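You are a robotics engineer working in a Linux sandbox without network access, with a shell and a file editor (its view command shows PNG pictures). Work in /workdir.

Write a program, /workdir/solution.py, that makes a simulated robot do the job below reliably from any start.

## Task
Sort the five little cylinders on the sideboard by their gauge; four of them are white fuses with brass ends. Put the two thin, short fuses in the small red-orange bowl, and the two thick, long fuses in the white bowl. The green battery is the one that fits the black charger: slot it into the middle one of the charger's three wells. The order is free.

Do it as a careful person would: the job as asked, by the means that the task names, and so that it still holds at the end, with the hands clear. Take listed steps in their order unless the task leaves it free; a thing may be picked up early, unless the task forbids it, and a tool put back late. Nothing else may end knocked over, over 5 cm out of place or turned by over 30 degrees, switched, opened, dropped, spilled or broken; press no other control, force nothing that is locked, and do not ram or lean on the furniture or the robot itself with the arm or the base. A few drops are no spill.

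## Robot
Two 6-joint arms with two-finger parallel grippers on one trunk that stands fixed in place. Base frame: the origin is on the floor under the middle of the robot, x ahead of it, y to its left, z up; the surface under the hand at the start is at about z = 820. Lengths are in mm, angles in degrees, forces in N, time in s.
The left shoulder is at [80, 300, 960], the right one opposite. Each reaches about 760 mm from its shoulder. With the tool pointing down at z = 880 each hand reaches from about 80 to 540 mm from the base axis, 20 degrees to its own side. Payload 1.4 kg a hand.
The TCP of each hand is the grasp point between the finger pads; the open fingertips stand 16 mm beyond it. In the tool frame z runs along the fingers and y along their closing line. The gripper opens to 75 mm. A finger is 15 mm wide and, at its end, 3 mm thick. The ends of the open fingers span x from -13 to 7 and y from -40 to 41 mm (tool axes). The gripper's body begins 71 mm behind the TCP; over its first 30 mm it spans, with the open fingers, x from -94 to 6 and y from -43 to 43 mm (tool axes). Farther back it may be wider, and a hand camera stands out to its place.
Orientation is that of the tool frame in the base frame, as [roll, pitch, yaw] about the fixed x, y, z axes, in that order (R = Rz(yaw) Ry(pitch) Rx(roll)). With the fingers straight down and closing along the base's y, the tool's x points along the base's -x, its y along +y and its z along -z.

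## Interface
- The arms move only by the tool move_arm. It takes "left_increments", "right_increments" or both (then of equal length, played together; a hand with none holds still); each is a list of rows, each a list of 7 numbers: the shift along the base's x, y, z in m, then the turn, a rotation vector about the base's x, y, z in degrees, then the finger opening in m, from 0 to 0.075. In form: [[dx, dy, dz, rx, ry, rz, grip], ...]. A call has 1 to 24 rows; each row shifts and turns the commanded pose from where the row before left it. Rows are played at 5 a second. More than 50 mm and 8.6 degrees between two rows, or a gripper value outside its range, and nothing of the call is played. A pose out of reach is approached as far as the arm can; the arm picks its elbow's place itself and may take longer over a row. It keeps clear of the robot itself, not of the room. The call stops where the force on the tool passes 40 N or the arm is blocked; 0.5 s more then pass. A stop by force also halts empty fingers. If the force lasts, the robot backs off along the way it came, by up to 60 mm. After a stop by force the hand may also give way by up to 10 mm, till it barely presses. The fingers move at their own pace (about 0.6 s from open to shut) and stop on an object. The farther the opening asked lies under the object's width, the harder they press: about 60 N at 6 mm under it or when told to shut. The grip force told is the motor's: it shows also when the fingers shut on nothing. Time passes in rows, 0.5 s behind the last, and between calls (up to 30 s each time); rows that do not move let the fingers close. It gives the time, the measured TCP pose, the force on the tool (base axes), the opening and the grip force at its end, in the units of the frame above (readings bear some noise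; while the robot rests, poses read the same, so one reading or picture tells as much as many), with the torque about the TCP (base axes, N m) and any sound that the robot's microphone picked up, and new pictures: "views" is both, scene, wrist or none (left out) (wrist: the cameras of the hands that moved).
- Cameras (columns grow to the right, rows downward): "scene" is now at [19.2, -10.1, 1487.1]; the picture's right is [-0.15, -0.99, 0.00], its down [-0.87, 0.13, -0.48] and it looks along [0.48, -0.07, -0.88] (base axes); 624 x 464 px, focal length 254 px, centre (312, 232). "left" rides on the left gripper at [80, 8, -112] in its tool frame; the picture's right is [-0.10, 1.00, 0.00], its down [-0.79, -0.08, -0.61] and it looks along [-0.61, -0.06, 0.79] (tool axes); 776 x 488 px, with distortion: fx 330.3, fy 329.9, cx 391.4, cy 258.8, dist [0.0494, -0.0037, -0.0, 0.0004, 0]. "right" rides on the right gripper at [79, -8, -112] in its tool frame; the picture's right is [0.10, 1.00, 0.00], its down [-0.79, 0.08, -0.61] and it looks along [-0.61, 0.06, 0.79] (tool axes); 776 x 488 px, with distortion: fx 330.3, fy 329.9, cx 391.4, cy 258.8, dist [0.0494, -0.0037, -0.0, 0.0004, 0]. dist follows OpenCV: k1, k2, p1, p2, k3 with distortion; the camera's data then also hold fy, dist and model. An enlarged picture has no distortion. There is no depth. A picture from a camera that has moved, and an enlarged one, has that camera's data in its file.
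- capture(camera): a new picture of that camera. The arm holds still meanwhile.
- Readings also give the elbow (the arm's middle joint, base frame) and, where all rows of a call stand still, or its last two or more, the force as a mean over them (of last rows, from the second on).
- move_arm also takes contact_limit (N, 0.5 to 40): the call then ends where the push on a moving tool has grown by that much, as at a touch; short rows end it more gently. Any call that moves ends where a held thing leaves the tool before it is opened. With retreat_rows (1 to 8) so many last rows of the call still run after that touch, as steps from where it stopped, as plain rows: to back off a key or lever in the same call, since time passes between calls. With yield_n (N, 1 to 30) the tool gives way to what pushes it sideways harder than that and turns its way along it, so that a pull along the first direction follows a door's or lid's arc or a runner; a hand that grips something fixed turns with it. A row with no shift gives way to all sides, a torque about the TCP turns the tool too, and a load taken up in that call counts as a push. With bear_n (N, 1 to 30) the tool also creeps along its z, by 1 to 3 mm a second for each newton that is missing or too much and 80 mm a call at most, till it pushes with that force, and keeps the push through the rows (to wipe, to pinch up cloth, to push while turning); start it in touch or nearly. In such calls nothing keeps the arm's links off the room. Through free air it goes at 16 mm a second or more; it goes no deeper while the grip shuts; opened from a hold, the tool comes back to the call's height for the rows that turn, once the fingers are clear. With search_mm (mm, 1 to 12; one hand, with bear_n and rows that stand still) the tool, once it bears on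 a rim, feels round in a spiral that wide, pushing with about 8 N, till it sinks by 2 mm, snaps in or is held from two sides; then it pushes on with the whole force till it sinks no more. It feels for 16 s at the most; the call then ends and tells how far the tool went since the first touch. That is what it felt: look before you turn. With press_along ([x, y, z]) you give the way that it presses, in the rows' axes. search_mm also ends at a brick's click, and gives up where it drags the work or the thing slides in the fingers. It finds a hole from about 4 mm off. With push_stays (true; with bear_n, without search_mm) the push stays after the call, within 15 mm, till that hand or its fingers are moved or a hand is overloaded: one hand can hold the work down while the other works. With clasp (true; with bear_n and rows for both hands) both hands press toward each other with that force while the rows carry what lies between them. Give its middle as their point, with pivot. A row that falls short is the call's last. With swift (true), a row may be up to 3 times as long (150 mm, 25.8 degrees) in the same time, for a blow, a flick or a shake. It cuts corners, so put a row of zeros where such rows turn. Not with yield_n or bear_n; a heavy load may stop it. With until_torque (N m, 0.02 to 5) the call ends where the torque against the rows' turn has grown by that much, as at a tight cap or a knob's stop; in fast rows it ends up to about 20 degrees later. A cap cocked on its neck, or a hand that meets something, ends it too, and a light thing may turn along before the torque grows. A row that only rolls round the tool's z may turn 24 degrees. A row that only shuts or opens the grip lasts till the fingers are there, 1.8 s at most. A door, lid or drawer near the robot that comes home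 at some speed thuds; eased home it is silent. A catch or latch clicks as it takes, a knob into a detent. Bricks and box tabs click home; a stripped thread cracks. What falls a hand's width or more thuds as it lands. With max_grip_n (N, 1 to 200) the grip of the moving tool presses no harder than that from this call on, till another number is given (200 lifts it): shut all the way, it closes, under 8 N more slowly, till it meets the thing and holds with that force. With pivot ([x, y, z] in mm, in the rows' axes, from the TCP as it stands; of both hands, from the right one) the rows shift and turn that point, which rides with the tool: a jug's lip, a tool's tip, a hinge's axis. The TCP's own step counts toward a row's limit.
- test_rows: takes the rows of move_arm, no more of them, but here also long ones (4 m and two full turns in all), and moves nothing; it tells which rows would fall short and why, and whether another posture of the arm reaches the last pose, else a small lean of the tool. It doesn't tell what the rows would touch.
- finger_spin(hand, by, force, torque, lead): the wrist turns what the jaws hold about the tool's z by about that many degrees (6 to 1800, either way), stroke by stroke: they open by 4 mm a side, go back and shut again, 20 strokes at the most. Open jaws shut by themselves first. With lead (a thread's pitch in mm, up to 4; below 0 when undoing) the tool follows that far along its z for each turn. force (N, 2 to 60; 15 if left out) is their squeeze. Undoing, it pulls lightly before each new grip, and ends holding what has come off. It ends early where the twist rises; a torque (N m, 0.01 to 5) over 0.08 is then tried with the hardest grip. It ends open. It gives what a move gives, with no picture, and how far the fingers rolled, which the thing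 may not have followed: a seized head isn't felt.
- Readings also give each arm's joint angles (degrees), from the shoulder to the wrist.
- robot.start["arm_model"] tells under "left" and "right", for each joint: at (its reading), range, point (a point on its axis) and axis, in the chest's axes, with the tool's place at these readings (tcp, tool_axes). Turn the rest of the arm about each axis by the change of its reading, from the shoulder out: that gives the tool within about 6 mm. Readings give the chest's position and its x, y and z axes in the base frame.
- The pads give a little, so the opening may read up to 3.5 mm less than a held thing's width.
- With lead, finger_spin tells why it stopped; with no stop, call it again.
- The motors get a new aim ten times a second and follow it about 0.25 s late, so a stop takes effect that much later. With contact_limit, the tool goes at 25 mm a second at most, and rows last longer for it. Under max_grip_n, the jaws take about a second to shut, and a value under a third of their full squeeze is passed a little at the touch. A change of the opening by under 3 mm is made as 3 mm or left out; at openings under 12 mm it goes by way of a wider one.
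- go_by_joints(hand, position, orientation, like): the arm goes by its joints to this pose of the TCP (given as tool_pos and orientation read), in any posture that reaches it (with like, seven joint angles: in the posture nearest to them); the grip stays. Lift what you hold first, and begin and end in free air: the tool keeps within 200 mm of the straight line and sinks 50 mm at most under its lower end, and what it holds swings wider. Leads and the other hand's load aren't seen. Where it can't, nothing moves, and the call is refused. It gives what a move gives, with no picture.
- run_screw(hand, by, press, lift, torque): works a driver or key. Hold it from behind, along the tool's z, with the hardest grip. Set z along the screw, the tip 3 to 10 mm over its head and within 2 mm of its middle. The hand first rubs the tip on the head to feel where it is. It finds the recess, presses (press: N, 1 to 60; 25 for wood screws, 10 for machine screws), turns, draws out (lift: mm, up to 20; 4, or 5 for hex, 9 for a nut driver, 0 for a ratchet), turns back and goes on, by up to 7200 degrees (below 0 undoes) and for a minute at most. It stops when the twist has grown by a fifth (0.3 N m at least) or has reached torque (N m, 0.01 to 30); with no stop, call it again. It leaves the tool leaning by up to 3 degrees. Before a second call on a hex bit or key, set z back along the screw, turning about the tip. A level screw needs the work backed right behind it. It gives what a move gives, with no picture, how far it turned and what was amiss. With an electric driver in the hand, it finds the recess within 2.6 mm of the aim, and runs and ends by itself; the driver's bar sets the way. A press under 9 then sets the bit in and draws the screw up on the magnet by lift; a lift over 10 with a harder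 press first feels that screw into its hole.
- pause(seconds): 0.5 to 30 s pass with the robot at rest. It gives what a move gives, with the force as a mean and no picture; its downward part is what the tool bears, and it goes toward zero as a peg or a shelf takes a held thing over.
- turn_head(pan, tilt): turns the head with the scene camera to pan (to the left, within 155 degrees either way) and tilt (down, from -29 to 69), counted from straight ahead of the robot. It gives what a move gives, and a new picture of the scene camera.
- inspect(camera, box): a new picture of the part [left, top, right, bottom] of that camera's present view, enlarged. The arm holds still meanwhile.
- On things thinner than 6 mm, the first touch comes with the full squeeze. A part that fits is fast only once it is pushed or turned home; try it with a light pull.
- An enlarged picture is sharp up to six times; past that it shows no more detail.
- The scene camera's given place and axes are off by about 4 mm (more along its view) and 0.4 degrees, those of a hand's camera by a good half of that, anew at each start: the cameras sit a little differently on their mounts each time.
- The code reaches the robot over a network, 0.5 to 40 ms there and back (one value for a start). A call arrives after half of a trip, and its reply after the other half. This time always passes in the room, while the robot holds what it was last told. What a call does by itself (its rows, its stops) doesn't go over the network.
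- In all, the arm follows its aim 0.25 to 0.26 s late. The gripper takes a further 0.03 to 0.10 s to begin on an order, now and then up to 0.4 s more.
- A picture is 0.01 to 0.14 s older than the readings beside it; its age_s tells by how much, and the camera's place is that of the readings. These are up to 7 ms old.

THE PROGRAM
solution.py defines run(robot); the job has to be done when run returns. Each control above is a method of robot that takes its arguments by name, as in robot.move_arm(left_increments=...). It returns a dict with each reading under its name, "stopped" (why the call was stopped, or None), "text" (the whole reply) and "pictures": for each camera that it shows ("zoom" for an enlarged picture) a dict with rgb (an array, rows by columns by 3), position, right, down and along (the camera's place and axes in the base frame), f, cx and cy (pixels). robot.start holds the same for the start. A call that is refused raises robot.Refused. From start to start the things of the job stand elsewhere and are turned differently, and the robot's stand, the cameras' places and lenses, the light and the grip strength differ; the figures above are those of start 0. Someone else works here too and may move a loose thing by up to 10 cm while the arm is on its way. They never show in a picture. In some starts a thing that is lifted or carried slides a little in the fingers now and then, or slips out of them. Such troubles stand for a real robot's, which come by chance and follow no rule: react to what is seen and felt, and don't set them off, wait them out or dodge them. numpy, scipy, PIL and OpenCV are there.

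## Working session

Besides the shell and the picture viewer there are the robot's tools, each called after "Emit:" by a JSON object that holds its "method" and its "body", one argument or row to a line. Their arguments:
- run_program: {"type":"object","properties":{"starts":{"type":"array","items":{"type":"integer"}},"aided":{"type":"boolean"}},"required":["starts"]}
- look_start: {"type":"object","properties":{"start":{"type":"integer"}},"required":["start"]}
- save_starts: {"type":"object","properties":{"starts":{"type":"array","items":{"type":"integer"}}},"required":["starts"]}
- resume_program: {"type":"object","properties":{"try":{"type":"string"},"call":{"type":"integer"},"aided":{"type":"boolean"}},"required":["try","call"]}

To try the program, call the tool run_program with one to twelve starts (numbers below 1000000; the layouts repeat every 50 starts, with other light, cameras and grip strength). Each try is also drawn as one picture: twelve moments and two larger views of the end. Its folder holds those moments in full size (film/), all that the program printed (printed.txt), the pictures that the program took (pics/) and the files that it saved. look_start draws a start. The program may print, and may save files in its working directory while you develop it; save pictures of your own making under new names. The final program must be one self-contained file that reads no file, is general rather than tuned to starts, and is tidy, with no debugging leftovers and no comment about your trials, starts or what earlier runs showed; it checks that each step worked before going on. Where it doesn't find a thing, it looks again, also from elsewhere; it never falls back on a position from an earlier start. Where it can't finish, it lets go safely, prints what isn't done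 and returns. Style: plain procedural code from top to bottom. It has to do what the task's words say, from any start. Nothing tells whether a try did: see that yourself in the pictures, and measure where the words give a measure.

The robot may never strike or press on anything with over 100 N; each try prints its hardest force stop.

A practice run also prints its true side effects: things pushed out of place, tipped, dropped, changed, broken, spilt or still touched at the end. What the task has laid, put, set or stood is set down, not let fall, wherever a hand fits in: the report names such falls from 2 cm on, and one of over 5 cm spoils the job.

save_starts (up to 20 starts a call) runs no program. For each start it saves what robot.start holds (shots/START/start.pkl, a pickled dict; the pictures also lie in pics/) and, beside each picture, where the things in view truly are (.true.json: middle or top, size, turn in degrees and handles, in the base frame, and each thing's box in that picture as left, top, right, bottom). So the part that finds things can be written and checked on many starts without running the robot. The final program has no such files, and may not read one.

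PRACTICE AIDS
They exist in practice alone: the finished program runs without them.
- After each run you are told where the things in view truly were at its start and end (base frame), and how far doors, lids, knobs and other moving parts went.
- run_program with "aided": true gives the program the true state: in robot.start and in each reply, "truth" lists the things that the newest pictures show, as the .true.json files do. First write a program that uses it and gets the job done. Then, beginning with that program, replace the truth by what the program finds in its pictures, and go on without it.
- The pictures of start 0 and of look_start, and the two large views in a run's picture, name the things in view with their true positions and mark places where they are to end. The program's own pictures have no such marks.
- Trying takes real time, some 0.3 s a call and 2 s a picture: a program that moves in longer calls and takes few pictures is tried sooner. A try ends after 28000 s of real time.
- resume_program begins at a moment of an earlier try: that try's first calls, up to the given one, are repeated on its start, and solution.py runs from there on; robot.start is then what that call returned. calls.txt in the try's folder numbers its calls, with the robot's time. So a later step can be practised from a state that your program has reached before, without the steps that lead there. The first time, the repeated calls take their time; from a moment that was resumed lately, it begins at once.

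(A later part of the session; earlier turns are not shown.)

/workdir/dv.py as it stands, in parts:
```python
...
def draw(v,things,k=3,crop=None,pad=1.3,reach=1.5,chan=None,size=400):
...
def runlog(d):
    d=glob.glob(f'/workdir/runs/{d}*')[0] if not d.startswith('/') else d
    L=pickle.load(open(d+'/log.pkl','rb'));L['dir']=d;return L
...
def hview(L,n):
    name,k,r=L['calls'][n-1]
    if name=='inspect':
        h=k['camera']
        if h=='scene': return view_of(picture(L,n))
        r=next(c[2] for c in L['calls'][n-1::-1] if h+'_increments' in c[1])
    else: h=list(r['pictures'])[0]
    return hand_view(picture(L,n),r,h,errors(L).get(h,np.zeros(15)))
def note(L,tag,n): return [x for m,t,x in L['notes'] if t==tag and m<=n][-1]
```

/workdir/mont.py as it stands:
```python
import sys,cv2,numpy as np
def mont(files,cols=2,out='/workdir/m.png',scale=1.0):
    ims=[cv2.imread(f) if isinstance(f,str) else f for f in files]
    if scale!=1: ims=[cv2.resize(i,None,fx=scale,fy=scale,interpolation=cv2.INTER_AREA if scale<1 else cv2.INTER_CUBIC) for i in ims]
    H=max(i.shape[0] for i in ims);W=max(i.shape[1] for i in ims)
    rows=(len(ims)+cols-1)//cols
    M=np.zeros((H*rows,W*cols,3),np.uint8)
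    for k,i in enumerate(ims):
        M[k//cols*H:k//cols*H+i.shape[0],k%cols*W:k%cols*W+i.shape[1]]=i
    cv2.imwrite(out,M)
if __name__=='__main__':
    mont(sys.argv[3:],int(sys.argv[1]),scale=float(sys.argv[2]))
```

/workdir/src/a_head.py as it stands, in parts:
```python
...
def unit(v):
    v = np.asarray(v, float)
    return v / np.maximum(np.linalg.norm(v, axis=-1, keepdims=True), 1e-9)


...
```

```bash
cd /workdir && cat src/e_move.py
```

```text
# ---------------------------------------------------------------- moving

class Trouble(Exception):
    """A step cannot go on as planned."""


def order(arm, rows, **options):
    reply = arm['robot'].move_arm(**{arm['hand'] + '_increments': rows}, **options)
    arm['reply'] = reply
    return reply


def pose_of(arm):
    return true_pose(arm['hand'], arm['error'], reading(arm['reply'], arm['hand']))


def width_of(arm):
    return arm['reply'][arm['hand'] + '_gripper_width']


def check_hold(arm):
    if arm['held'] and width_of(arm) < 2 * TUBES[arm['held']['kind']][0] - 5.5:
        name, arm['held'] = NAMES[arm['held']['kind']], None
        raise Trouble(f'the {name} is not in the fingers')


def play(arm, poses, pace=22.0, **options):
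    """Lead the commanded pose through poses; tells whether it got to their end."""
    rows = []
    p0, R0 = arm['command']
    for p, R in poses:
        turn = spin_of(R @ R0.T)
        count = int(max(np.linalg.norm(p - p0) / pace, np.linalg.norm(turn) / 6)) + 1
        rows += [[*((p - p0) / count / 1000).tolist(), *(turn / count).tolist(), arm['opening'] / 1000]] * count
        p0, R0 = p, R
    arm['command'] = p0, R0
    for start in range(0, len(rows), 24):
        reply = order(arm, rows[start:start + 24], **options)
        if reply['stopped'] or 'out of reach' in reply['text']:
            arm['command'] = reading(reply, arm['hand'])[:2]
            check_hold(arm)
            return False
    check_hold(arm)
    return True


def set_jaws(arm, opening):
    arm['opening'] = float(opening)
    order(arm, [[0.0] * 6 + [opening / 1000]] * 3)


def as_read(arm, p, R):
    return forward(arm['hand'], joints_for(arm, p, R))


def step_to(arm, p, R, via=(), **options):
    """Move to a true pose, making up for how far the soft joints now trail their command."""
    (p0, R0), (p1, R1, _) = arm['command'], reading(arm['reply'], arm['hand'])
    lead, twist = p0 - p1, spin_of(R0 @ R1.T)
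    lead *= min(1, LEASH / (np.linalg.norm(lead) + 1e-6))
    twist *= min(1, 4 / (np.linalg.norm(twist) + 1e-6))
    poses = [as_read(arm, point, R) for point in (*via, p)]
    return play(arm, [(point + lead, spin(twist) @ axes) for point, axes in poses], **options)


def lowest(arm, R):
    """How far the gripper and what it holds reach under the TCP."""
    points = gripper_points(75)
    if arm['held']:
        points = np.vstack([points, surface_points(arm['held'])])
    return -(points @ R[2]).min()


def lifted(arm, p, R, rise):
    """The point so much higher, drawn toward the shoulder as far as the arm's reach asks."""
    options = p + rise * UP + np.outer(np.arange(0, 150, 3), unit((shoulder(arm['hand']) - p) * [1, 1, 0]))
    return options[np.argmax(slack(arm, options, R) > 2)]


def aloft(arm, p, R):
    return lifted(arm, p, R, max(CARRY_HEIGHT + lowest(arm, R) - p[2], 0))


def rise(arm):
    """Go straight up until the hand is above everything on the table."""
    p, R = pose_of(arm)
    height = CARRY_HEIGHT + lowest(arm, R) - p[2]
    if height > 8:
        way = [lifted(arm, p, R, h) for h in np.linspace(0, height + 6, int(height / 12) + 2)[1:]]
        step_to(arm, way[-1], R, way[:-1], pace=14.0)


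def travel(arm, p, R):
    """Go to a true pose above the things, joint by joint, without dipping on the way."""
    hand = arm['hand']
    for _ in range(3):
        rise(arm)
        start, end = inverse(hand, *arm['command']), joints_for(arm, p, R)
        count = int(max(np.linalg.norm(p - pose_of(arm)[0]) / 17, np.abs(end - start).max() / 4.5)) + 1
        poses = []
        for q in np.linspace(start, end, count + 1)[1:]:
            point, axes = forward(hand, q + arm['error'][:6])
            poses.append(as_read(arm, aloft(arm, point + arm['error'][6:9], axes), axes))
        if play(arm, poses):
            return
    raise Trouble(f'the {hand} arm does not get to its place')


def park(arm):
    """Take an empty hand out of the head camera's view."""
    p, R = np.array([230.0, -400.0 * SIDE[arm['hand']], 1000.0]), tool_frame(-20.0 * SIDE[arm['hand']], 10.0)
    if np.linalg.norm(pose_of(arm)[0] - p) > 40:
        rise(arm)
        arm['opening'] = 75.0
        travel(arm, p, R)
        arm['command'] = reading(arm['reply'], arm['hand'])[:2]


def sink(arm, p, R, heights):
    """Come down toward a pose in stages; tells how far above it the hand has come to rest."""
    for height in heights:
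        above = pose_of(arm)[0][2] - p[2]
        via = [lifted(arm, p, R, h) for h in np.arange(above - 15, height + 5, -15)]
        if not step_to(arm, lifted(arm, p, R, height), R, via, contact_limit=TOUCH):
            break
    return pose_of(arm)[0][2] - p[2]


def pressing(arm):
    """Whether the hand stays behind a command that leads it downward by more than friction explains."""
    return reading(arm['reply'], arm['hand'])[0][2] - arm['command'][0][2] > LEASH - 1


def touch_down(arm, p, R, tolerance):
    """Come down the last stretch to a pose, or until something bears the hand; tells how far off it is."""
    sink(arm, p, R, [8])
    arrivals = 0
    for _ in range(5):
        if pressing(arm) or arm['reply']['stopped'] or arrivals >= 2:
            break
        if sink(arm, p, R, [0]) < tolerance:
            arrivals += 2 if np.linalg.norm((pose_of(arm)[0] - p)[:2]) < 2 else 1
    offset = pose_of(arm)[0] - p
    return max(offset[2], np.hypot(*offset[:2]))


def centre_over(arm, p, R, tolerance):
    """Correct the hand sideways, at its present height, until it stands over p."""
    for _ in range(5):
        now = pose_of(arm)[0]
        target = lifted(arm, p, R, now[2] - p[2])
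        if np.linalg.norm(target - now) < tolerance:
            break
        step_to(arm, target, R)


# ---------------------------------------------------------------- looking

def look(arm):
    reply = order(arm, [[0.0] * 6 + [arm['opening'] / 1000]] * 2, views='wrist')
    check_hold(arm)
    return hand_view(reply['pictures'][arm['hand']], reply, arm['hand'], arm['error'])


def box_around(view, point, half_width):
    height, width = view['rgb'].shape[:2]
    half = max(half_width * view['f'] / ((point - view['p']) @ view['R'][:, 2]), width / 12)
    half = np.minimum([half, half * height / width], [width / 2, height / 2])
    middle = np.clip(project(view, point), half, [width, height] - half)
    return [int(x) for x in (*(middle - half), *(middle + half))]


def look_closely(arm, view, point, half_width):
    """An enlarged part of a hand's view."""
    reply = arm['robot'].inspect(camera=arm['hand'], box=box_around(view, point, half_width))
    return hand_view(reply['pictures']['zoom'], arm['reply'], arm['hand'], arm['error'])


def find_all(view):
    return find_fuses(view) + find_battery(view) + find_bowls(view) + find_charger(view)


def merge(found):
    things = []
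    for t in sorted(found, key=lambda t: -t['score']):
        twin = any(overlap(t, u) or t['kind'] == u['kind'] == 'battery' for u in things)
        if not twin:
            things.append(t)
    return things


def outside_bowls(view, found, things):
    """Those of the found things that are not cylinders seen through the mouth of a bowl."""
    def through_mouth(t, bowl):
        radius, height = BOWLS[bowl['kind']]
        crossing = on_plane(view, project(view, t['c']), TABLE + height)
        return np.linalg.norm((crossing - bowl['c'])[:2]) < radius

    bowls = [t for t in things if t['kind'] in BOWLS]
    return [t for t in found if t['kind'] not in TUBES or not any(through_mouth(t, bowl) for bowl in bowls)]


def on_charger(view, t, charger):
    """A lying cylinder that is seen against the charger's top lies on it, not on the table."""
    if t['kind'] not in TUBES or standing(t):
        return t
    c = on_plane(view, project(view, t['c']), CHARGER_TOP + TUBES[t['kind']][0])
    return dict(t, c=c) if distance(c - 12 * UP, charger) < 0 else t


def survey(robot, head, wide):
    """Map the table from enlarged parts of the head camera's view; gives the things and the views."""
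    parts = [(530, y, 255) for y in (290, -15, -320)]
    if wide:
        parts += [(x, y, 200) for x in (440, 700) for y in (420, 140, -140, -420)]
    views = [view_of(robot.inspect(camera='scene', box=box_around(head, np.array([x, y, TABLE]), half))
                     ['pictures']['zoom']) for x, y, half in parts]
    found = [t for view in views for t in find_all(view)]
    found = outside_bowls(head, found, merge(found))
    charger = first(merge(found), 'charger')
    if charger:
        found = [on_charger(head, t, charger) for t in found]
        wells = [dict(thing('battery', charger['c'] + UP + y * np.cross(UP, charger['a'])), in_well=True)
                 for y in (0, -WELL_PITCH, WELL_PITCH)]
        wells = [search(view, t, level_shifts(3, 1)) for t in wells for view in views]
        found += [dict(t, score=t['score'] + 1) for t in wells if t['score'] > 0.6]
    return merge(found), views


def free_spots(views, things, leaving):
    """Bare places on the table between the arms, the handiest first."""
    x, y = np.meshgrid(np.arange(280.0, 720, 2), np.arange(-260.0, 260, 2), indexing='ij')
    P = np.stack([x, y, 0 * x + TABLE], -1)
    view = views[1]
    shade = np.log(cv2.GaussianBlur(view['rgb'].astype(np.float32), (0, 0), 1.2) + 20)
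    shade = np.stack([sample(shade[..., k], project(view, P)) for k in range(3)], -1)
    busy = (np.hypot(*np.gradient(shade, axis=(0, 1))).max(-1) > 0.06) | ~visible(view, P)
    busy &= distance(P + 7 * UP, leaving) > (28 if standing(leaving) else 14)
    _, labels = cv2.connectedComponents(1 - cv2.dilate(busy.astype(np.uint8), np.ones((3, 3), np.uint8)))
    around = labels[(np.abs(np.min([distance(P, t) for t in things], 0) - 25) < 10) & (labels > 0)]
    bare = np.pad(labels == np.argmax(np.bincount(around, minlength=2)), 1)
    room = 2 * cv2.distanceTransform(bare.astype(np.uint8), cv2.DIST_L2, 5)[1:-1, 1:-1]
    for t in things:
        if t is not leaving:
            room = np.minimum(room, distance(P + 7 * UP, t) - 5)
    reach = np.maximum(*(np.linalg.norm((P - shoulder(hand))[..., :2], axis=-1) for hand in SIDE))
    merit = np.where(room > 30, np.minimum(room, 58) - 0.2 * np.maximum(reach, 460), -np.inf)
    spots = []
    while np.isfinite(merit.max()) and len(spots) < 6:
        spots.append(P.reshape(-1, 3)[np.argmax(merit)])
        merit[np.linalg.norm(P - spots[-1], axis=-1) < 35] = -np.inf
    return spots


def calibrate(arm, things):
    """Learn the arm's errors from views of the mapped things in varied postures."""
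    hand = arm['hand']
    middle = np.mean([t['c'] for t in things if t['kind'] not in BOWLS] or [[550, 0, TABLE]], 0)
    outward = bearing(middle - shoulder(hand))
    span = np.linalg.norm((middle - shoulder(hand))[:2])
    sightings = []
    for short, swing, tilt, roll in ((70, 0, 12, 0), (40, 0, 12, 75), (80, 30, 25, 0), (110, 0, 45, 0),
                                     (80, -30, 25, 0), (40, 0, 12, -75), (-10, 0, 32, 0),
                                     (120, 0, 10, 40), (120, 0, 10, -40), (160, 0, 25, 0)):
        if len(sightings) < 7:
            p = shoulder(hand) + max(span - short, 340) * heading(outward)
            R = tool_frame(outward + swing, tilt, roll)
            travel(arm, lifted(arm, p, R, 0), R)
            seen = sighting(look(arm), things)
            if seen:
                sightings.append(seen)
                arm['error'], _ = fit_error(hand, arm['error'], sightings)
    if len(sightings) < 4:
        raise Trouble(f'the {hand} camera does not see the mapped things')
    misfits = fit_error(hand, arm['error'], sightings)[1]
    sightings = [seen for seen, m in zip(sightings, misfits) if m < max(1.3, np.median(misfits) * 1.5)]
    arm['error'], _ = fit_error(hand, arm['error'], sightings)
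    arm['calibrated'] = True


def find_again(view, t, span):
    """A mapped thing as a hand's camera sees it close by, within span of where it was."""
    turns = (0,) if t['kind'] in BOWLS or standing(t) else range(-12, 13, 4)
    shifts = level_shifts(span, min(span / 8, 3))
    guess = search(view, t, shifts, turns)
    guess = refine([view], guess, (5, 5, 1.5, 0.1, 0.1, 5))
    if guess['score'] < 0.45:
        raise Trouble(f"the {NAMES[t['kind']]} is not where it was")
    return guess


def find_in_hand(arm, view):
    """Where the held cylinder is; if it has clearly slid in the fingers, that is noted."""
    p, R = pose_of(arm)
    view = dict(view, clear=view['whole'])
    held = in_base(arm['held'], p, R)
    shifts = np.outer(np.arange(-16, 16.1, 1), held['a'])
    guesses = [search(view, dict(held, a=spin(angle * R[:, 1]) @ held['a']), shifts + rise * np.cross(held['a'], R[:, 1]))
               for angle in (0, -8, 8, -16, 16) for rise in (0, -3, 3)]
    guess = max(guesses, key=lambda t: t['score'] - 0.2 * np.linalg.norm(t['a'] - held['a']))
    guess = refine([view], guess, (2, 1, 2, 1, 3, 1), axes=R)
    if guess['score'] < 0.45:
        return held
    if np.linalg.norm(guess['c'] - held['c']) > 8 or np.linalg.norm(guess['a'] - held['a']) > 0.1:
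        arm['held'] = in_tool(guess, p, R)
    return guess


def tubes_in(view, bowl):
    """The cylinders that a hand's view shows in a bowl."""
    radius, height = BOWLS[bowl['kind']]
    mouth = np.zeros_like(view['clear'])
    rim = project(view, bowl['c'] + height * UP + radius * heading(np.arange(0.0, 360, 10)))
    cv2.fillConvexPoly(mouth, cv2.convexHull(np.clip(rim, -5000, 5000).astype(np.int32)), 1)
    view = dict(view, clear=view['clear'] & mouth)
    found = find_fuses_in(view, bowl) + find_battery(view, TABLE + 8)
    return [t for t in merge(found) if within(t, bowl)]


def look_down(arm, point):
    """Look at a point on the table from as steeply above as the arm's reach allows."""
    outward = bearing(point - shoulder(arm['hand']))
    for tilt in range(-10, 41, 5):
        R = tool_frame(outward, tilt)
        p = point + 240 * (UP - np.tan(np.radians(tilt + 22)) * heading(outward)) - R @ CAMERA
        if slack(arm, p, R) > 4:
            break
    arm['opening'] = 75.0
    travel(arm, lifted(arm, p, R, 0), R)
    return look(arm)


def look_into(arm, bowl):
    """The cylinders in a bowl, measured from the bowl."""
    view = look_down(arm, bowl['c'])
    bowl = find_again(view, bowl, 24)
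    return [dict(t, c=t['c'] - bowl['c']) for t in tubes_in(view, bowl)]


def examine(arm, battery):
    """Tell from above whether the battery stands or lies, and find the plus end of a lying one."""
    floor = battery['c'][2] - (25 if standing(battery) else 7)
    view = look_closely(arm, look_down(arm, battery['c']), battery['c'], 60)
    found = find_battery(view, floor)
    lying = [t for t in found if not standing(t) and t['score'] > 0.7]
    if not lying:
        if standing(battery):
            return battery
        if not any(standing(t) for t in found):
            raise Trouble('the battery is not where it was')
        return found[0]
    fitted = refine([view], lying[0], (5, 5, 5, 4, 4, 4))
    way = max((1, -1), key=lambda way: nub_contrast(view, fitted['c'], way * fitted['a']))
    return dict(lying[0], a=way * lying[0]['a'])
```

```bash
cd /workdir && cat src/f_job.py; cat devtail.py; cat dv.py; cat mk.sh
```

```text
# ---------------------------------------------------------------- the job

def viewpoint(arm, point, p, R):
    """A place above the things, at or behind p, from where the hand's camera has the point well in view."""
    p = aloft(arm, p, R)
    while (point - p) @ R[:, 0] > 80 - 0.22 * ((point - p) @ R[:, 2] + 112):
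        back = p - 10 * unit(R[:, 2] * [1, 1, 0])
        if slack(arm, back, R) < 3 or np.linalg.norm(back - point) > 230:
            break
        p = back
    return p


def pick(arm, plan):
    """Take a cylinder, aiming by two views of the hand's camera."""
    t, p, R = plan['thing'], plan['p'], plan['R']
    name = NAMES[t['kind']]
    arm['opening'] = plan['opening']
    travel(arm, viewpoint(arm, t['c'], p, R), R)
    for close in (False, True):
        view = look(arm)
        seen = find_again(view, t, 8 if close else 20)
        if close:  # a flat view tells little along its line of sight
            sight, shift = unit(seen['c'] - view['p']), seen['c'] - t['c']
            seen['c'] = t['c'] + (shift - sight * (shift @ sight)) * [1, 1, 0]
        turn = about(2, 0.0 if standing(t) else bearing(seen['a']) - bearing(t['a']))
        p, R, t = seen['c'] + turn @ (p - t['c']), turn @ R, seen
        if not close:
            travel(arm, aloft(arm, p, R), R)
            if sink(arm, p, R, [38]) > 55:
                raise Trouble(f'something is in the way above the {name}')
    centre_over(arm, p, R, 1.5)
    sink(arm, p, R, [22])
    centre_over(arm, p, R, 1.5)
    if touch_down(arm, p, R, 0.8) > 4.5:
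        raise Trouble(f'the fingers do not get down to the {name}')
    set_jaws(arm, 0)
    arm['origin'] = pose_of(arm)
    arm['held'] = gripped(t, *arm['origin'])
    check_hold(arm)
    rise(arm)


def let_go(arm):
    held, arm['held'] = arm['held'], None
    set_jaws(arm, max(release_opening(held), width_of(arm) + 9))
    rise(arm)


def set_down(arm, p, R, leeway):
    """Lower what is held to its place and let go, provided it got that low."""
    travel(arm, aloft(arm, p, R), R)
    centre_over(arm, p, R, 2.5)
    sink(arm, p, R, [30])
    if touch_down(arm, p, R, 1.5) > leeway:
        raise Trouble(f"the {NAMES[arm['held']['kind']]} meets something on its way down")
    let_go(arm)


def hover_over_goal(arm, things):
    """Carry what is held above its goal, following the goal if that has been moved; gives the view and the map."""
    for _ in range(4):
        goal = first(things, GOAL[arm['held']['kind']])
        put = put_in_goal(arm, arm['held'], things)
        if put is None:
            raise Trouble(f"the {NAMES[goal['kind']]} is out of reach")
        travel(arm, aloft(arm, put['p'], put['R']), put['R'])
        view = look(arm)
        hide(view, surface_points(find_in_hand(arm, view)))
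        if goal['kind'] not in BOWLS:
            return view, things
        try:
            seen = find_again(view, goal, 20)
        except Trouble:
            seen = find_again(view, goal, 120)
        shift = seen['c'] - goal['c']
        things = [dict(t, c=t['c'] + shift) if t is goal or t['kind'] in TUBES and within(t, goal) else t
                  for t in things]
        if np.linalg.norm(shift) < 20:
            return view, things
    raise Trouble(f"the {NAMES[goal['kind']]} is not seen in a steady place")


def bring_to_bowl(arm, things):
    """Lay the held fuse into its bowl; gives the bowl and, measured from it, what should now lie there."""
    view, things = hover_over_goal(arm, things)
    bowl = first(things, GOAL[arm['held']['kind']])
    inside = max([t for t in things if t['kind'] in TUBES and within(t, bowl)], tubes_in(view, bowl), key=len)
    put = put_in_goal(arm, arm['held'], [bowl] + inside + [t for t in things if not within(t, bowl)])
    if put is None:
        raise Trouble(f"there is no room in the {NAMES[bowl['kind']]}")
    set_down(arm, put['p'], put['R'], 15)
    return bowl, [dict(t, c=t['c'] - bowl['c']) for t in inside + [put['thing']]]


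def bring_to_table(arm, spot, yaw, things):
    put = put_on_table(arm, arm['held'], spot, yaw, things)
    if put:
        travel(arm, aloft(arm, put['p'], put['R']), put['R'])
        find_in_hand(arm, look(arm))
        put = put_on_table(arm, arm['held'], spot, yaw, things)
    if put is None:
        raise Trouble('the free place on the table is out of reach')
    set_down(arm, put['p'], put['R'], 8)


def sight_battery(arm, helper, charger, held, span):
    """Measure the battery against the wells from both hands; gives where it seems to sit in the tool's axes."""
    p, R = pose_of(arm)
    battery = in_base(held, p, R)
    views = []
    for one in (arm, helper):
        view = look_closely(one, look(one), charger['c'] + 18 * UP, 62)
        unmasked = view['whole'] if one is arm else view['clear'].copy()
        hide(view, surface_points(battery))
        start = np.r_[charger['c'] - search(view, charger, level_shifts(18, 1.5))['c'], 0, 0, 0]
        view, _ = aim_finely(view, [charger], charger['c'], np.repeat([4.0, 0.5], 3), (4, 2, 1), start)
        if likeness(view, charger)[0] < (0.2 if one is arm else 0.6):
            raise Trouble('the charger is not where it was')
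        views.append(dict(view, clear=unmasked))
    shifts = np.column_stack(grid(*(np.arange(-reach, reach + 0.1, 1.5) for reach in (span, span, span / 2))))
    battery['c'] += shifts[np.argmax(np.prod([likeness(view, battery, shifts) for view in views], 0))]
    battery = refine(views, battery, (4, 4, 4, 2, 6, 2), (3, 2, 1, 0.7), R)
    if min(likeness(view, battery)[0] for view in views) < 0.3:
        raise Trouble('the battery is not seen over the well')
    return in_tool(battery, p, R)


def over_well(held, charger, closing):
    """The pose that holds the battery upright with its foot in the middle well's mouth."""
    return tool_poses(held['c'], held['a'], charger['c'] + 25 * UP, UP, closing)


def feed_in(arm, p, R, depth):
    """Feed the battery from the pose p down into the well, keeping it centred; tells how deep it got."""
    for _ in range(30):
        offset = pose_of(arm)[0] - p
        if offset[2] < 1 - depth or pressing(arm):
            break
        astray = np.hypot(*offset[:2]) > 1.0 and -1 < offset[2] < 4
        step = 0.0 if astray else 3.0 if offset[2] > -4 else 7.0
        if not step_to(arm, p + max(offset[2] - step, -depth) * UP, R, contact_limit=TOUCH):
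            break
    return p[2] - pose_of(arm)[0][2]


def bring_to_charger(arm, helper, things):
    _, things = hover_over_goal(arm, things)
    charger = first(things, 'charger')
    R = pose_of(arm)[1]
    closing = unit(R[:, 1] * [1, 1, 0])
    outward = bearing(R[:, 2]) - 60 * SIDE[arm['hand']]
    R = tool_frame(outward, 28.0)
    helper['opening'] = 75.0
    travel(helper, lifted(helper, charger['c'] - 170 * heading(outward), R, 125), R)
    held = arm['held']
    for _ in range(3):
        for height, span in ((24, 15), (11, 6)):
            p, R = over_well(held, charger, closing)
            sink(arm, p, R, [height + 10, height])
            centre_over(arm, p, R, 1.0)
            held = sight_battery(arm, helper, charger, held, span)
        put = put_in_goal(arm, arm['held'], things)
        if put is None:
            raise Trouble('the battery has slid too far in the fingers')
        p, R = over_well(held, charger, closing)
        centre_over(arm, p, R, 0.7)
        if feed_in(arm, p, R, charger['c'][2] + 25 - put['thing']['c'][2]) > 11:
            let_go(arm)
            return
        rise(arm)
        find_in_hand(arm, look(arm))
    raise Trouble('the battery does not go into the well')


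def choose(arms, loose, things, views):
    """The handiest next step: straight to the goal, by way of a free spot, or so with twisted jaws."""
    def cost(plan):
        return plan['cost'] - 4 * (plan['thing']['kind'] == 'battery')

    loose = [t for t in loose if first(things, GOAL[t['kind']])]
    plans = [plan for plan in (direct_plan(arms, t, things) for t in loose) if plan]
    for twists, fair in (((0,), 9), ((-45, -30, -15, 15, 30, 45), 25)):
        if min(map(cost, plans), default=np.inf) > fair:
            relays = (relay_plan(arms, t, things, free_spots(views, things, t), twists) for t in loose)
            plans += [plan for plan in relays if plan]
    return min(plans, key=cost, default=None)


def nearest(arms, point):
    """The arm for looking at a point, with the other one out of its way."""
    near, far = sorted(arms, key=lambda arm: np.linalg.norm(point - shoulder(arm['hand'])))
    park(far)
    return near


def carry_out(arms, plan, things, contents):
    arm, helper = sorted(arms, key=lambda arm: arm['hand'] != plan['hand'])
    t = plan['thing']
    park(helper)
    pick(arm, plan)
    for bowl in things:
        if bowl['kind'] in BOWLS:
            contents[bowl['kind']] = [u for u in contents[bowl['kind']] if not overlap(dict(u, c=u['c'] + bowl['c']), t)]
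    things = [u for u in things if u is not t]
    if plan['relay']:
        bring_to_table(arm, *plan['relay'], things)
    elif t['kind'] == 'battery':
        bring_to_charger(arm, helper, things)
    else:
        bowl, laid = bring_to_bowl(arm, things)
        contents[bowl['kind']] = laid
        seen = look_into(nearest(arms, bowl['c']), bowl)
        if len(seen) >= len(laid) or not first(seen, t['kind']):  # else one fuse hides the other
            contents[bowl['kind']] = seen


def with_contents(things, contents):
    return things + [dict(t, c=t['c'] + bowl['c']) for bowl in things if bowl['kind'] in BOWLS
                     for t in contents[bowl['kind']]]


def at_goal(t, things):
    goal = first(things, GOAL[t['kind']])
    return goal is not None and within(t, goal) and (t['kind'] != 'battery' or t.get('in_well', False))


def left_to_do(things):
    """The cylinders that are not at their goals, and the kinds that are not seen to be all at theirs."""
    tubes = [t for t in things if t['kind'] in TUBES]
    loose = [t for t in tubes if not at_goal(t, things)]
    done = [t['kind'] for t in tubes if at_goal(t, things)]
    return loose, [kind for kind in WANTED if done.count(kind) < WANTED[kind] or first(loose, kind)]


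def stuck(things):
    """Whether work is left while no cylinder is known together with its goal."""
    loose, short = left_to_do(things)
    return bool(short) and not any(first(things, GOAL[t['kind']]) for t in loose)


def take_stock(robot, head, arms, contents):
    """Map the table; for what is missing look more widely, then into the bowls, then from the hands."""
    things, views = survey(robot, head, False)
    if not all(first(things, goal) for goal in GOAL.values()) or stuck(with_contents(things, contents)):
        things, views = survey(robot, head, True)
    for arm in arms:
        if not arm['calibrated']:
            calibrate(arm, things)
            park(arm)
    for bowl in things:
        if bowl['kind'] in BOWLS and stuck(with_contents(things, contents)):
            contents[bowl['kind']] = look_into(nearest(arms, bowl['c']), bowl)
    for y, x in zip(*grid((300, 100, -100, -300), (470, 640))):
        if stuck(with_contents(things, contents)):
            point = np.array([x, y, TABLE])
            view = look_down(nearest(arms, point), point)
            things = merge(things + [dict(t, score=t['score'] - 1) for t in outside_bowls(view, find_all(view), things)])
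    things = with_contents(things, contents)
    battery = first(things, 'battery')
    mishandled = any(plan['thing']['kind'] == 'battery' for arm in arms for plan in arm['failed'])
    if battery and not battery.get('in_well') and (mishandled or not standing(battery)):
        battery.update(examine(nearest(arms, battery['c']), battery))
    return things, views


def clear_away(arms):
    """Put back whatever is still held and take both hands off the table."""
    for arm in sorted(arms, key=lambda arm: arm['held'] is not None):
        if arm['held']:
            set_down(arm, *arm['origin'], np.inf)
        park(arm)


def run(robot):
    arms = [{'robot': robot, 'hand': hand, 'reply': robot.start, 'command': reading(robot.start, hand)[:2],
             'error': np.zeros(15), 'calibrated': False, 'opening': 75.0, 'held': None, 'failed': []} for hand in SIDE]
    head = view_of(robot.turn_head(pan=0, tilt=52)['pictures']['scene'])
    contents = {kind: [] for kind in BOWLS}
    short, setbacks, idle = list(WANTED), 0, 0
    for _ in range(30):
        plan = None
        try:
            clear_away(arms)
            things, views = take_stock(robot, head, arms, contents)
            loose, short = left_to_do(things)
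            if not short or setbacks >= 12:
                break
            plan = choose(arms, loose, things, views)
            idle = 0 if plan else idle + 1
            if idle == 2:
                break
            if plan:
                carry_out(arms, plan, things, contents)
        except (Trouble, robot.Refused) as trouble:
            print(f'Setback: {trouble}.')
            setbacks += 1
            for arm in arms:
                arm['command'] = reading(arm['reply'], arm['hand'])[:2]
                if plan and plan['hand'] == arm['hand']:
                    arm['failed'].append(plan)
    try:
        clear_away(arms)
    except (Trouble, robot.Refused) as trouble:
        print(f'The hands are not clear: {trouble}.')
    for kind in short:
        print(f'Not done: not every {NAMES[kind]} is seen in the {NAMES[GOAL[kind]]}.')
    if not short:
        print('Done: the fuses are in their bowls and the battery is in the middle well.')


# ==== development wrapper ====
import pickle as _pickle, traceback as _tb, time as _time
cv2.setNumThreads(1)
_run=run;_L={'calls':[],'notes':[],'out':None}
def _f(x,d=0):
    if isinstance(x,np.ndarray): return '['+' '.join('%.1f'%v if abs(v)>1 or x.size>3 else '%.2f'%v for v in x.ravel())+']' if x.size<=15 and x.shape!=(3,3) else '~'
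    if isinstance(x,(float,np.floating)): return '%.2f'%x
    if isinstance(x,dict):
        if 'kind' in x: return '<%s %s %s %s>'%(x['kind'],_f(x['c']),_f(x['a']),'%.2f'%x['score'] if 'score' in x else '')
        if 'error' in x: return x['hand']
        if 'rgb' in x: return 'view'
        return '{'+' '.join('%s=%s'%(k,_f(v)) for k,v in x.items() if k not in ('R',))+'}'
    if isinstance(x,(list,tuple)): return '('+' '.join(_f(v) for v in x)+')'
    return str(x)
def _say(*a):
    print('%3d'%len(_L['calls']),*[_f(x) for x in a],file=_L['out'],flush=True)
def _wrap(name,before=None,after=None):
    fn=globals().get(name)
    if fn is None: return
    def w(*a,**k):
        if before: _say('>'+name,*before(*a,**k))
        try: r=fn(*a,**k)
        except Trouble as e:
            if not hasattr(e,'said'): e.said=1;_say('!! TROUBLE in',name,str(e))
            raise
        if after:
            x=after(r,*a,**k)
            if len(x): _say(' '+name,*x)
        return r
    globals()[name]=w
def _err(arm,p,R):
    P,Q=pose_of(arm);return P-p,spin_of(Q@R.T)
def _lead(arm): return 'lead',arm['command'][0]-reading(arm['reply'],arm['hand'])[0],'F',np.array(arm['reply'][arm['hand']+'_force'])
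def _keep(tag,*x): _L['notes'].append((len(_L['calls']),tag,x))
def _lite(v): return {k:(None if k in('rgb',) else {} if k=='tints' else cv2.imencode('.png',x)[1] if k in ('clear','whole') else x) for k,x in v.items()}
def _arm(a): return {k:v for k,v in a.items() if k not in('robot','reply')}
_wrap('survey',None,lambda r,*a,**k:(_keep('survey',r[0]),r[0])[1:])
_wrap('calibrate',None,lambda r,arm,*a:(_keep('arm',_arm(arm)),arm['hand'],arm['error'])[1:])
_wrap('examine',None,lambda r,*a:(r,))
_wrap('choose',None,lambda r,*a:(r,))
_wrap('pick',None,lambda r,arm,*a:(arm['held'],width_of(arm)))
_wrap('fit_error',None,lambda r,h,e,s:(np.array(r[1]),) if len(s)>=6 else ())
_wrap('find_again',None,lambda r,v,t,*a,**k:(_keep('again',t,r,v['p'],v['R']),r,'d',r['c']-t['c'])[1:])
_wrap('find_in_hand',lambda arm,*a:(arm['held'],),lambda r,arm,*a:(_keep('inhand',r),arm['held'])[1:])
_wrap('tubes_in',None,lambda r,v,b:(_keep('tubes_in',b,r),[dict(t,c=t['c']-b['c']) for t in r])[1:])
_wrap('sink',None,lambda r,arm,p,R,h,*a,**k:(h,*_err(arm,p,R),*_lead(arm)))
_wrap('feed_in',None,lambda r,arm,p,R,d:(d,r,*_err(arm,p,R),*_lead(arm)))
_wrap('centre_over',None,lambda r,arm,p,R,*a:_err(arm,p,R))
_wrap('set_down',lambda arm,p,R,*a:(in_base(arm['held'],p,R),R[:,2]))
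_wrap('sight_battery',None,lambda r,arm,h,ch,*a,**k:(lambda b:(_keep('battery',b,ch),b,'foot',b['c']-25*b['a']-ch['c'],r,arm['held'])[1:])(in_base(r,*pose_of(arm))))
for _n in ('bring_to_bowl','bring_to_table','bring_to_charger','hover_over_goal','look_into','travel','play','look'): _wrap(_n)
class _Spy:
    def __init__(s,robot): s.r=robot;s.start=robot.start;s.Refused=robot.Refused
    def __getattr__(s,name):
        def call(**k):
            r=getattr(s.r,name)(**k)
            e={kk:v for kk,v in r.items() if kk!='pictures'}
            e['pictures']={c:{kk:v for kk,v in p.items() if kk!='rgb'} for c,p in r.get('pictures',{}).items()}
            _L['calls'].append((name,k,e))
            if r.get('stopped') or 'out of reach' in r.get('text',''):
                _say('  STOP',r.get('stopped'),[l[:200] for l in r['text'].split('\n') if 'out of reach' in l])
            snd=[l for l in r.get('text','').split('\n') if 'sound' in l or 'heard' in l]
            if snd: _say('  SOUND',snd)
            return r
        return call
def run(robot):
    _L['out']=open('out.txt','w');_L['calls'].clear();_L['notes'].clear();t0=_time.process_time()
    try: (globals().get('experiment') or _run)(_Spy(robot))
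    except Exception: _say(_tb.format_exc());print('CRASH',_tb.format_exc()[-600:])
    _say('cpu',_time.process_time()-t0)
    _pickle.dump({'calls':_L['calls'],'notes':_L['notes']},open('log.pkl','wb'))
import os,pickle,time,sys,glob,json
def load(*parts): return ''.join(open(f).read() for f in sorted(glob.glob('/workdir/src/[%s]_*.py'%''.join(parts))))
exec(load('abcdef'))
from mont import mont
np.set_printoptions(precision=1,suppress=True,linewidth=200)
def draw(v,things,k=3,crop=None,pad=1.3,reach=1.5,chan=None,size=400):
    im=v['rgb'][...,::-1].copy()
    if chan:
        m=tint(v,chan);im=cv2.cvtColor(((m-m.min())/np.ptp(m)*255).astype(np.uint8),cv2.COLOR_GRAY2BGR)
    im[v['clear']==0]=im[v['clear']==0]//2+np.array([60,0,0],np.uint8)
    if crop is not None:
        P=np.vstack([o[1] for o in outline(v['p'],crop)]);q=project(v,P);c=(q.min(0)+q.max(0))/2;h=np.ptp(q,axis=0).max()/2*pad
        k=size/2/h;o=c-h;W=H=size
    else: o=np.zeros(2);H,W=int(im.shape[0]*k),int(im.shape[1]*k)
    im=cv2.warpAffine(im,np.array([[k,0,-k*o[0]],[0,k,-k*o[1]]]),(W,H),flags=cv2.INTER_CUBIC)
    for t in things:
        for n,P,T,N in outline(v['p'],t):
            for q in project(v,P):
                if np.abs(q).max()<3000: cv2.circle(im,tuple(int(x) for x in np.round((q-o)*k)),1,(255,0,255),-1)
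        if reach:
          for q in edges(v,t,reach)[1]: cv2.circle(im,tuple(int(x) for x in np.round((q-o)*k)),1,(0,255,0),-1)
    return im
def runlog(d):
    d=glob.glob(f'/workdir/runs/{d}*')[0] if not d.startswith('/') else d
    L=pickle.load(open(d+'/log.pkl','rb'));L['dir']=d;return L
def picture(L,n,cam=None):
    name,k,r=L['calls'][n-1]
    cam=cam or list(r['pictures'])[0]
    nums=sorted({int(os.path.basename(f).split('_')[0]) for f in glob.glob(L['dir']+'/pics/*.png')})
    later=sum(1 for c in L['calls'][n-1:] if c[2]['pictures'])
    f=L['dir']+f'/pics/{nums[-later]:03d}_{cam}.png'
    return dict(r['pictures'][cam],rgb=cv2.imread(f)[...,::-1].copy())
def errors(L): return {x[0]['hand']:x[0]['error'] for n,tag,x in L['notes'] if tag=='arm'}
def hview(L,n):
    name,k,r=L['calls'][n-1]
    if name=='inspect':
        h=k['camera']
        if h=='scene': return view_of(picture(L,n))
        r=next(c[2] for c in L['calls'][n-1::-1] if h+'_increments' in c[1])
    else: h=list(r['pictures'])[0]
    return hand_view(picture(L,n),r,h,errors(L).get(h,np.zeros(15)))
def note(L,tag,n): return [x for m,t,x in L['notes'] if t==tag and m<=n][-1]
#!/bin/bash
cd /workdir
if [ "$1" = final ]; then cat src/[a-f]_*.py > solution.py; else cat src/[a-f]_*.py devtail.py $1 > solution.py; fi
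python3 -c "import ast;ast.parse(open('solution.py').read())" && wc -l solution.py
```

```bash
cd /workdir && sed -n 1,75p runs/013_start14/out.txt | cut -c1-330
```

```text
  8  survey (<charger [691.5 -31.3 856.0] [1.00 -0.00 0.00] 0.93> <red [571.6 -336.8 820.0] [0.00 -0.00 1.00] 0.91> <thick [475.8 132.5 830.2] [-0.05 1.00 0.00] 0.91> <battery [453.2 -166.3 845.0] [0.00 0.00 1.00] 0.90> <white [534.5 300.8 820.0] [0.00 -0.00 1.00] 0.87> <thick [616.3 -149.5 830.2] [1.00 -0.05 -0.00] 0.81> <thin 
 21  fit_error [2.0 2.1 0.7 0.8 0.7 0.6]
 23  fit_error [2.0 1.4 0.7 1.4 0.9 0.5 1.5]
 23  fit_error [2.0 1.4 0.7 1.4 0.9 0.5 1.5]
 23  fit_error [2.0 1.4 0.7 1.4 0.9 0.5 1.5]
 23  calibrate left [0.1 1.0 0.2 0.5 0.8 -0.9 -3.0 1.0 4.5 1.0 -0.8 0.1 0.1 0.1 0.1]
 37  fit_error [0.7 1.0 1.5 0.9 0.4 0.7]
 39  fit_error [0.8 0.9 1.6 0.9 0.4 0.7 0.8]
 39  fit_error [0.8 0.9 1.6 0.9 0.4 0.7 0.8]
 39  fit_error [0.8 0.8 0.9 0.4 0.7 0.7]
 39  calibrate right [0.4 -0.2 -0.1 -1.6 0.7 1.2 -14.8 -1.1 -0.4 2.9 -0.8 -0.4 0.0 0.2 0.0]
 41  choose {hand=left thing=<thick [475.8 132.5 830.2] [-0.05 1.00 0.00] 0.91> p=[475.7 133.5 837.9] opening=42.50 cost=0.00 pitch=10.00 held=<thick [0.37 -0.00 7.8] [0.98 0.00 -0.17] > put_cost=0.00 relay=None}
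 44  find_again <thick [472.0 133.9 829.5] [-0.04 1.00 0.00] 0.93> d [-3.8 1.4 -0.72]
 46  sink (38) [2.4 -1.8 49.4] [-0.47 -1.2 -0.06] lead [2.6 -1.8 -6.3] F [-0.70 1.5 1.8]
 47  find_again <thick [471.5 133.4 828.4] [-0.04 1.00 0.00] 0.94> d [-0.47 -0.49 -1.1]
 49  centre_over [-0.61 -0.68 45.1] [0.06 0.30 -0.20]
 50  sink (22) [2.2 -0.72 25.3] [-0.31 -0.40 -0.16] lead [2.6 -0.24 -5.3] F [4.6 -2.1 1.6]
 51  centre_over [-1.2 -0.57 21.9] [0.07 0.10 0.03]
 52  sink (8) [1.4 -1.0 10.9] [-0.11 -0.21 0.10] lead [2.3 1.3 -4.9] F [-1.2 -0.60 2.0]
 53  sink (0) [0.44 -0.02 0.59] [-0.11 -0.21 0.20] lead [1.9 1.3 -5.5] F [-0.20 -0.70 1.5]
 55  pick <thick [-0.45 0.00 6.7] [0.99 0.00 -0.17] > 19.20
 57 >find_in_hand <thick [-0.45 0.00 6.7] [0.99 0.00 -0.17] >
 57  find_in_hand <thick [-0.45 0.00 6.7] [0.99 0.00 -0.17] >
 57  find_again <white [530.4 306.8 818.1] [0.00 -0.00 1.00] 0.85> d [-4.1 6.0 -1.9]
 57  tubes_in ()
 57 >set_down <thick [530.4 306.8 840.8] [-1.00 -0.01 0.00] > [0.17 0.00 -0.99]
 59  centre_over [0.41 -0.12 68.7] [0.01 -0.11 0.04]
 60  sink (30) [0.74 0.17 27.7] [0.01 -0.11 0.03] lead [4.8 0.86 8.4] F [9.6 -0.50 0.90]
 61  sink (8) [-0.03 0.07 10.3] [0.01 -0.21 0.04] lead [4.8 0.79 6.1] F [5.7 -0.10 0.00]
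 62  sink (0) [0.75 0.26 4.8] [0.02 -0.61 0.04] lead [4.2 0.53 1.3] F [3.8 0.50 0.60]
 63  sink (0) [0.34 0.06 3.8] [0.02 -0.41 0.14] lead [3.9 0.47 -2.5] F [-8.3 -1.4 -0.70]
 64  sink (0) [0.15 0.06 -0.58] [-0.00 -0.01 -0.07] lead [3.7 0.40 -1.9] F [-8.2 -0.90 -0.90]
 68  find_again <white [530.9 306.1 817.7] [0.00 -0.00 1.00] 0.84> d [0.51 -0.71 -0.35]
 68  tubes_in (<thick [-1.5 0.00 20.5] [1.00 0.00 0.00] 0.87>)
 72  survey (<charger [691.6 -31.3 856.0] [1.00 -0.01 0.00] 0.95> <red [571.5 -336.7 820.0] [0.00 -0.00 1.00] 0.92> <battery [453.2 -166.2 845.0] [0.00 0.00 1.00] 0.90> <white [534.5 300.8 820.0] [0.00 -0.00 1.00] 0.85> <thick [616.3 -149.4 830.2] [1.00 -0.06 -0.00] 0.81> <thin [565.9 -90.4 827.0] [-1.00 0.01 0.00] 0.74> <thin [
 72  choose {hand=right thing=<battery [453.2 -166.2 845.0] [0.00 0.00 1.00] 0.90> p=[451.6 -169.3 863.0] opening=36.00 cost=4.08 pitch=60.00 held=<battery [13.9 0.00 12.0] [-0.87 -0.00 -0.50] > put_cost=2.51 relay=None}
 75  find_again <battery [445.4 -182.1 844.4] [0.00 -0.00 1.00] 0.81> d [-7.8 -15.9 -0.57]
 77  sink (38) [3.5 0.04 42.1] [-0.24 -0.44 0.05] lead [1.9 0.25 -5.8] F [-0.20 -0.70 1.00]
 78  find_again <battery [452.6 -171.1 844.4] [0.00 -0.00 1.00] 0.81> d [7.2 11.0 0.02]
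 78  centre_over [0.74 0.07 42.0] [-0.22 -0.40 0.13]
 79  sink (22) [-0.08 -0.24 21.1] [0.12 -0.40 -0.00] lead [2.0 0.48 -4.8] F [0.80 -0.60 1.2]
 79  centre_over [-0.08 -0.24 21.1] [0.12 -0.40 -0.00]
 80  sink (8) [0.39 0.27 9.1] [0.01 0.05 0.00] lead [1.6 0.21 -5.9] F [0.40 -0.80 1.9]
 81  sink (0) [0.24 -0.13 -1.4] [0.10 0.23 0.05] lead [1.3 0.33 -4.5] F [0.20 -1.1 2.0]
 82 !! TROUBLE in pick the battery is not in the fingers
 87  survey (<charger [691.5 -31.3 856.0] [1.00 -0.00 0.00] 0.92> <battery [485.1 -100.2 827.0] [-0.87 0.49 0.00] 0.92> <red [571.6 -336.8 820.0] [0.00 -0.00 1.00] 0.92> <white [534.5 300.9 820.0] [0.00 -0.00 1.00] 0.85> <thick [616.3 -149.4 830.2] [1.00 -0.05 -0.00] 0.81> <thin [565.9 -90.4 827.0] [-1.00 0.01 0.00] 0.73> <thin 
 90 !! TROUBLE in examine the battery is not where it was
 94  survey (<charger [691.6 -31.3 856.0] [1.00 -0.00 0.00] 0.94> <red [571.6 -336.8 820.0] [0.00 -0.00 1.00] 0.92> <battery [485.1 -100.2 827.0] [-0.87 0.49 0.00] 0.87> <white [534.5 300.9 820.0] [0.00 -0.00 1.00] 0.85> <thick [616.4 -149.4 830.2] [1.00 -0.06 -0.00] 0.81> <thin [566.0 -90.4 827.0] [-1.00 0.00 0.00] 0.72> <thin 
 97 !! TROUBLE in examine the battery is not where it was
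101  survey (<charger [691.6 -31.3 856.0] [1.00 -0.00 0.00] 0.95> <battery [485.0 -100.3 827.0] [-0.87 0.50 0.00] 0.92> <red [571.6 -336.8 820.0] [0.00 -0.00 1.00] 0.92> <white [534.5 300.9 820.0] [0.00 -0.00 1.00] 0.85> <thick [616.3 -149.4 830.2] [1.00 -0.06 -0.00] 0.82> <thin [565.9 -90.4 827.0] [-1.00 0.01 0.00] 0.72> <thin 
104 !! TROUBLE in examine the battery is not where it was
108  survey (<charger [691.6 -31.3 856.0] [1.00 -0.01 0.00] 0.96> <red [571.5 -336.8 820.0] [0.00 -0.00 1.00] 0.92> <battery [485.0 -100.3 827.0] [-0.87 0.49 0.00] 0.87> <white [534.5 300.9 820.0] [0.00 -0.00 1.00] 0.85> <thick [616.3 -149.4 830.2] [1.00 -0.06 -0.00] 0.81> <thin [565.9 -90.4 827.0] [-1.00 0.01 0.00] 0.72> <thin 
111 !! TROUBLE in examine the battery is not where it was
115  survey (<red [571.5 -336.7 820.0] [0.00 -0.00 1.00] 0.93> <charger [691.5 -31.3 856.0] [1.00 -0.01 0.00] 0.93> <battery [485.2 -100.3 827.0] [-0.87 0.49 0.00] 0.91> <white [534.5 300.9 820.0] [0.00 -0.00 1.00] 0.85> <thick [616.3 -149.4 830.2] [1.00 -0.06 -0.00] 0.81> <thin [565.9 -90.4 827.0] [-1.00 0.01 0.00] 0.74> <thin 
118 !! TROUBLE in examine the battery is not where it was
122  survey (<charger [691.6 -31.3 856.0] [1.00 -0.00 0.00] 0.95> <red [571.5 -336.7 820.0] [0.00 -0.00 1.00] 0.91> <battery [484.9 -100.2 827.0] [-0.87 0.49 0.00] 0.90> <white [534.5 300.9 820.0] [0.00 -0.00 1.00] 0.85> <thick [616.3 -149.4 830.2] [1.00 -0.06 -0.00] 0.81> <thin [565.9 -90.4 827.0] [-1.00 0.01 0.00] 0.71> <thin 
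125 !! TROUBLE in examine the battery is not where it was
129  survey (<charger [691.6 -31.3 856.0] [1.00 -0.00 0.00] 0.93> <red [571.7 -336.8 820.0] [0.00 -0.00 1.00] 0.91> <battery [485.2 -100.3 827.0] [-0.87 0.49 0.00] 0.91> <white [534.5 300.9 820.0] [0.00 -0.00 1.00] 0.85> <thick [616.4 -149.4 830.2] [1.00 -0.06 -0.00] 0.81> <thin [566.0 -90.4 827.0] [-1.00 0.01 0.00] 0.72> <thin 
132 !! TROUBLE in examine the battery is not where it was
136  survey (<charger [691.6 -31.3 856.0] [1.00 -0.00 0.00] 0.95> <red [571.6 -336.9 820.0] [0.00 -0.00 1.00] 0.91> <battery [485.0 -100.4 827.0] [-0.87 0.49 0.00] 0.88> <white [534.5 300.9 820.0] [0.00 -0.00 1.00] 0.85> <thick [616.3 -149.4 830.2] [1.00 -0.06 -0.00] 0.81> <thin [565.9 -90.5 827.0] [-1.00 0.01 0.00] 0.72> <thin 
139 !! TROUBLE in examine the battery is not where it was
143  survey (<charger [691.6 -31.3 856.0] [1.00 -0.00 0.00] 0.93> <red [571.6 -336.7 820.0] [0.00 -0.00 1.00] 0.91> <white [534.5 300.9 820.0] [0.00 -0.00 1.00] 0.85> <battery [485.1 -100.4 827.0] [-0.87 0.49 0.00] 0.84> <thick [616.3 -149.4 830.2] [1.00 -0.06 -0.00] 0.81> <thin [565.9 -90.4 827.0] [-1.00 0.01 0.00] 0.72> <thin 
146 !! TROUBLE in examine the battery is not where it was
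150  survey (<charger [691.6 -31.3 856.0] [1.00 -0.00 0.00] 0.93> <red [571.6 -336.7 820.0] [0.00 -0.00 1.00] 0.91> <battery [484.9 -100.3 827.0] [-0.87 0.50 0.00] 0.90> <white [534.5 300.9 820.0] [0.00 -0.00 1.00] 0.85> <thick [616.3 -149.4 830.2] [1.00 -0.06 -0.00] 0.81> <thin [565.9 -90.4 827.0] [-1.00 0.01 0.00] 0.72> <thin 
153  examine <battery [483.5 -101.2 827.0] [-0.87 0.49 0.00] 0.87>
153  choose {hand=right thing=<thin [507.8 -206.3 827.0] [-0.93 0.37 0.00] 0.61> p=[505.5 -205.4 838.4] opening=36.00 cost=2.11 pitch=20.00 held=<thin [1.6 -0.00 11.6] [0.94 0.00 -0.34] > put_cost=1.71 relay=None}
155  find_again <thin [509.4 -208.7 826.4] [-0.93 0.36 0.00] 0.78> d [1.6 -2.4 -0.62]
157  sink (38) [0.71 1.9 43.7] [0.27 -0.71 0.17] lead [3.5 -5.2 -6.2] F [-0.20 0.30 1.4]
158  find_again <thin [509.8 -208.7 825.6] [-0.93 0.37 0.00] 0.72> d [0.41 0.04 -0.81]
159  centre_over [-1.2 -0.81 38.6] [-0.37 0.59 0.12]
160  sink (22) [2.2 -1.0 27.4] [-0.16 -0.23 0.08] lead [2.4 -3.2 -6.6] F [0.90 -0.20 1.6]
163  centre_over [-0.02 -0.02 22.4] [0.19 0.17 -0.15]
164  sink (8) [3.8 0.82 13.6] [0.44 -1.1 -0.12] lead [1.0 -2.0 -7.0] F [-1.8 -0.40 1.4]
165  sink (0) [0.47 0.43 -0.62] [0.16 0.07 0.15] lead [0.54 -2.4 -6.4] F [4.8 2.0 3.1]
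167  pick <thin [1.1 0.00 10.7] [0.94 -0.00 -0.34] > 12.40
```

```bash
cd /workdir && cat > q.py <<'EOF'
from dv import *
L=runlog('013_start14')
ims=[]
for n in (75,78):
    v=hview(L,n); t,r,_,_=note(L,'again',n)
    tr=[x for x in L['calls'][n-1][2]['truth'] if 'batt' in x['name']]
    print(n,t,r,tr)
    print(v['p'],unit(t['c']-v['p']))
    ims.append(draw(v,[t,r],crop=t,pad=3,reach=0))
    ims.append(draw(v,[t,r],crop=t,pad=3,reach=0,chan='green'))
for n in (90,97,226,240):
    v=hview(L,n)
    ims.append(cv2.resize(draw(v,[],k=1),(400,400)))
mont(ims,4)
EOF
python3 q.py
```

```text
75 {'kind': 'battery', 'c': array([ 453.2, -166.2,  845. ]), 'a': array([0., 0., 1.]), 'score': np.float64(0.8989813544533469)} {'kind': 'battery', 'c': array([ 445.4, -182.1,  844.4]), 'a': array([ 0., -0.,  1.]), 'score': np.float64(0.8146893761374734)} [{'name': 'rechargeable battery', 'centre': [460.0, -167.0, 845.0], 'size': [14.0, 14.0, 50.0], 'yaw': 151.0, 'tilt': 0, 'foot_top_z': [820.0, 870.0]}, {'name': 'battery charger', 'centre': [690.0, -30.0, 838.0], 'size': [110.0, 80.0, 36.0], 'yaw': -90.0, 'tilt': 0, 'foot_top_z': [820.0, 856.0]}]
[ 346.4 -399.   927.5] [ 0.4  0.9 -0.3]
78 {'kind': 'battery', 'c': array([ 445.4, -182.1,  844.4]), 'a': array([ 0., -0.,  1.]), 'score': np.float64(0.8146893761374734)} {'kind': 'battery', 'c': array([ 448.1, -182.1,  844.4]), 'a': array([ 0., -0.,  1.]), 'score': np.float64(0.8110621192238547)} [{'name': 'rechargeable battery', 'centre': [460.0, -167.0, 845.0], 'size': [14.0, 14.0, 50.0], 'yaw': 151.0, 'tilt': 0, 'foot_top_z': [820.0, 870.0]}, {'name': 'battery charger', 'centre': [690.0, -30.0, 838.0], 'size': [110.0, 80.0, 36.0], 'yaw': -90.0, 'tilt': 0, 'foot_top_z': [820.0, 856.0]}, {'name': 'battery charger cord', 'centre': [838.0, -8.0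, 864.0], 'corners': [[731.0, -30.0, 830.0], [731.0, -30.0, 830.0], [882.0, 3.0, 885.0], [882.0, 3.0, 878.0]], 'top_z': 971.0}]
[ 394.6 -314.3  889.5] [ 0.3  0.9 -0.3]
```

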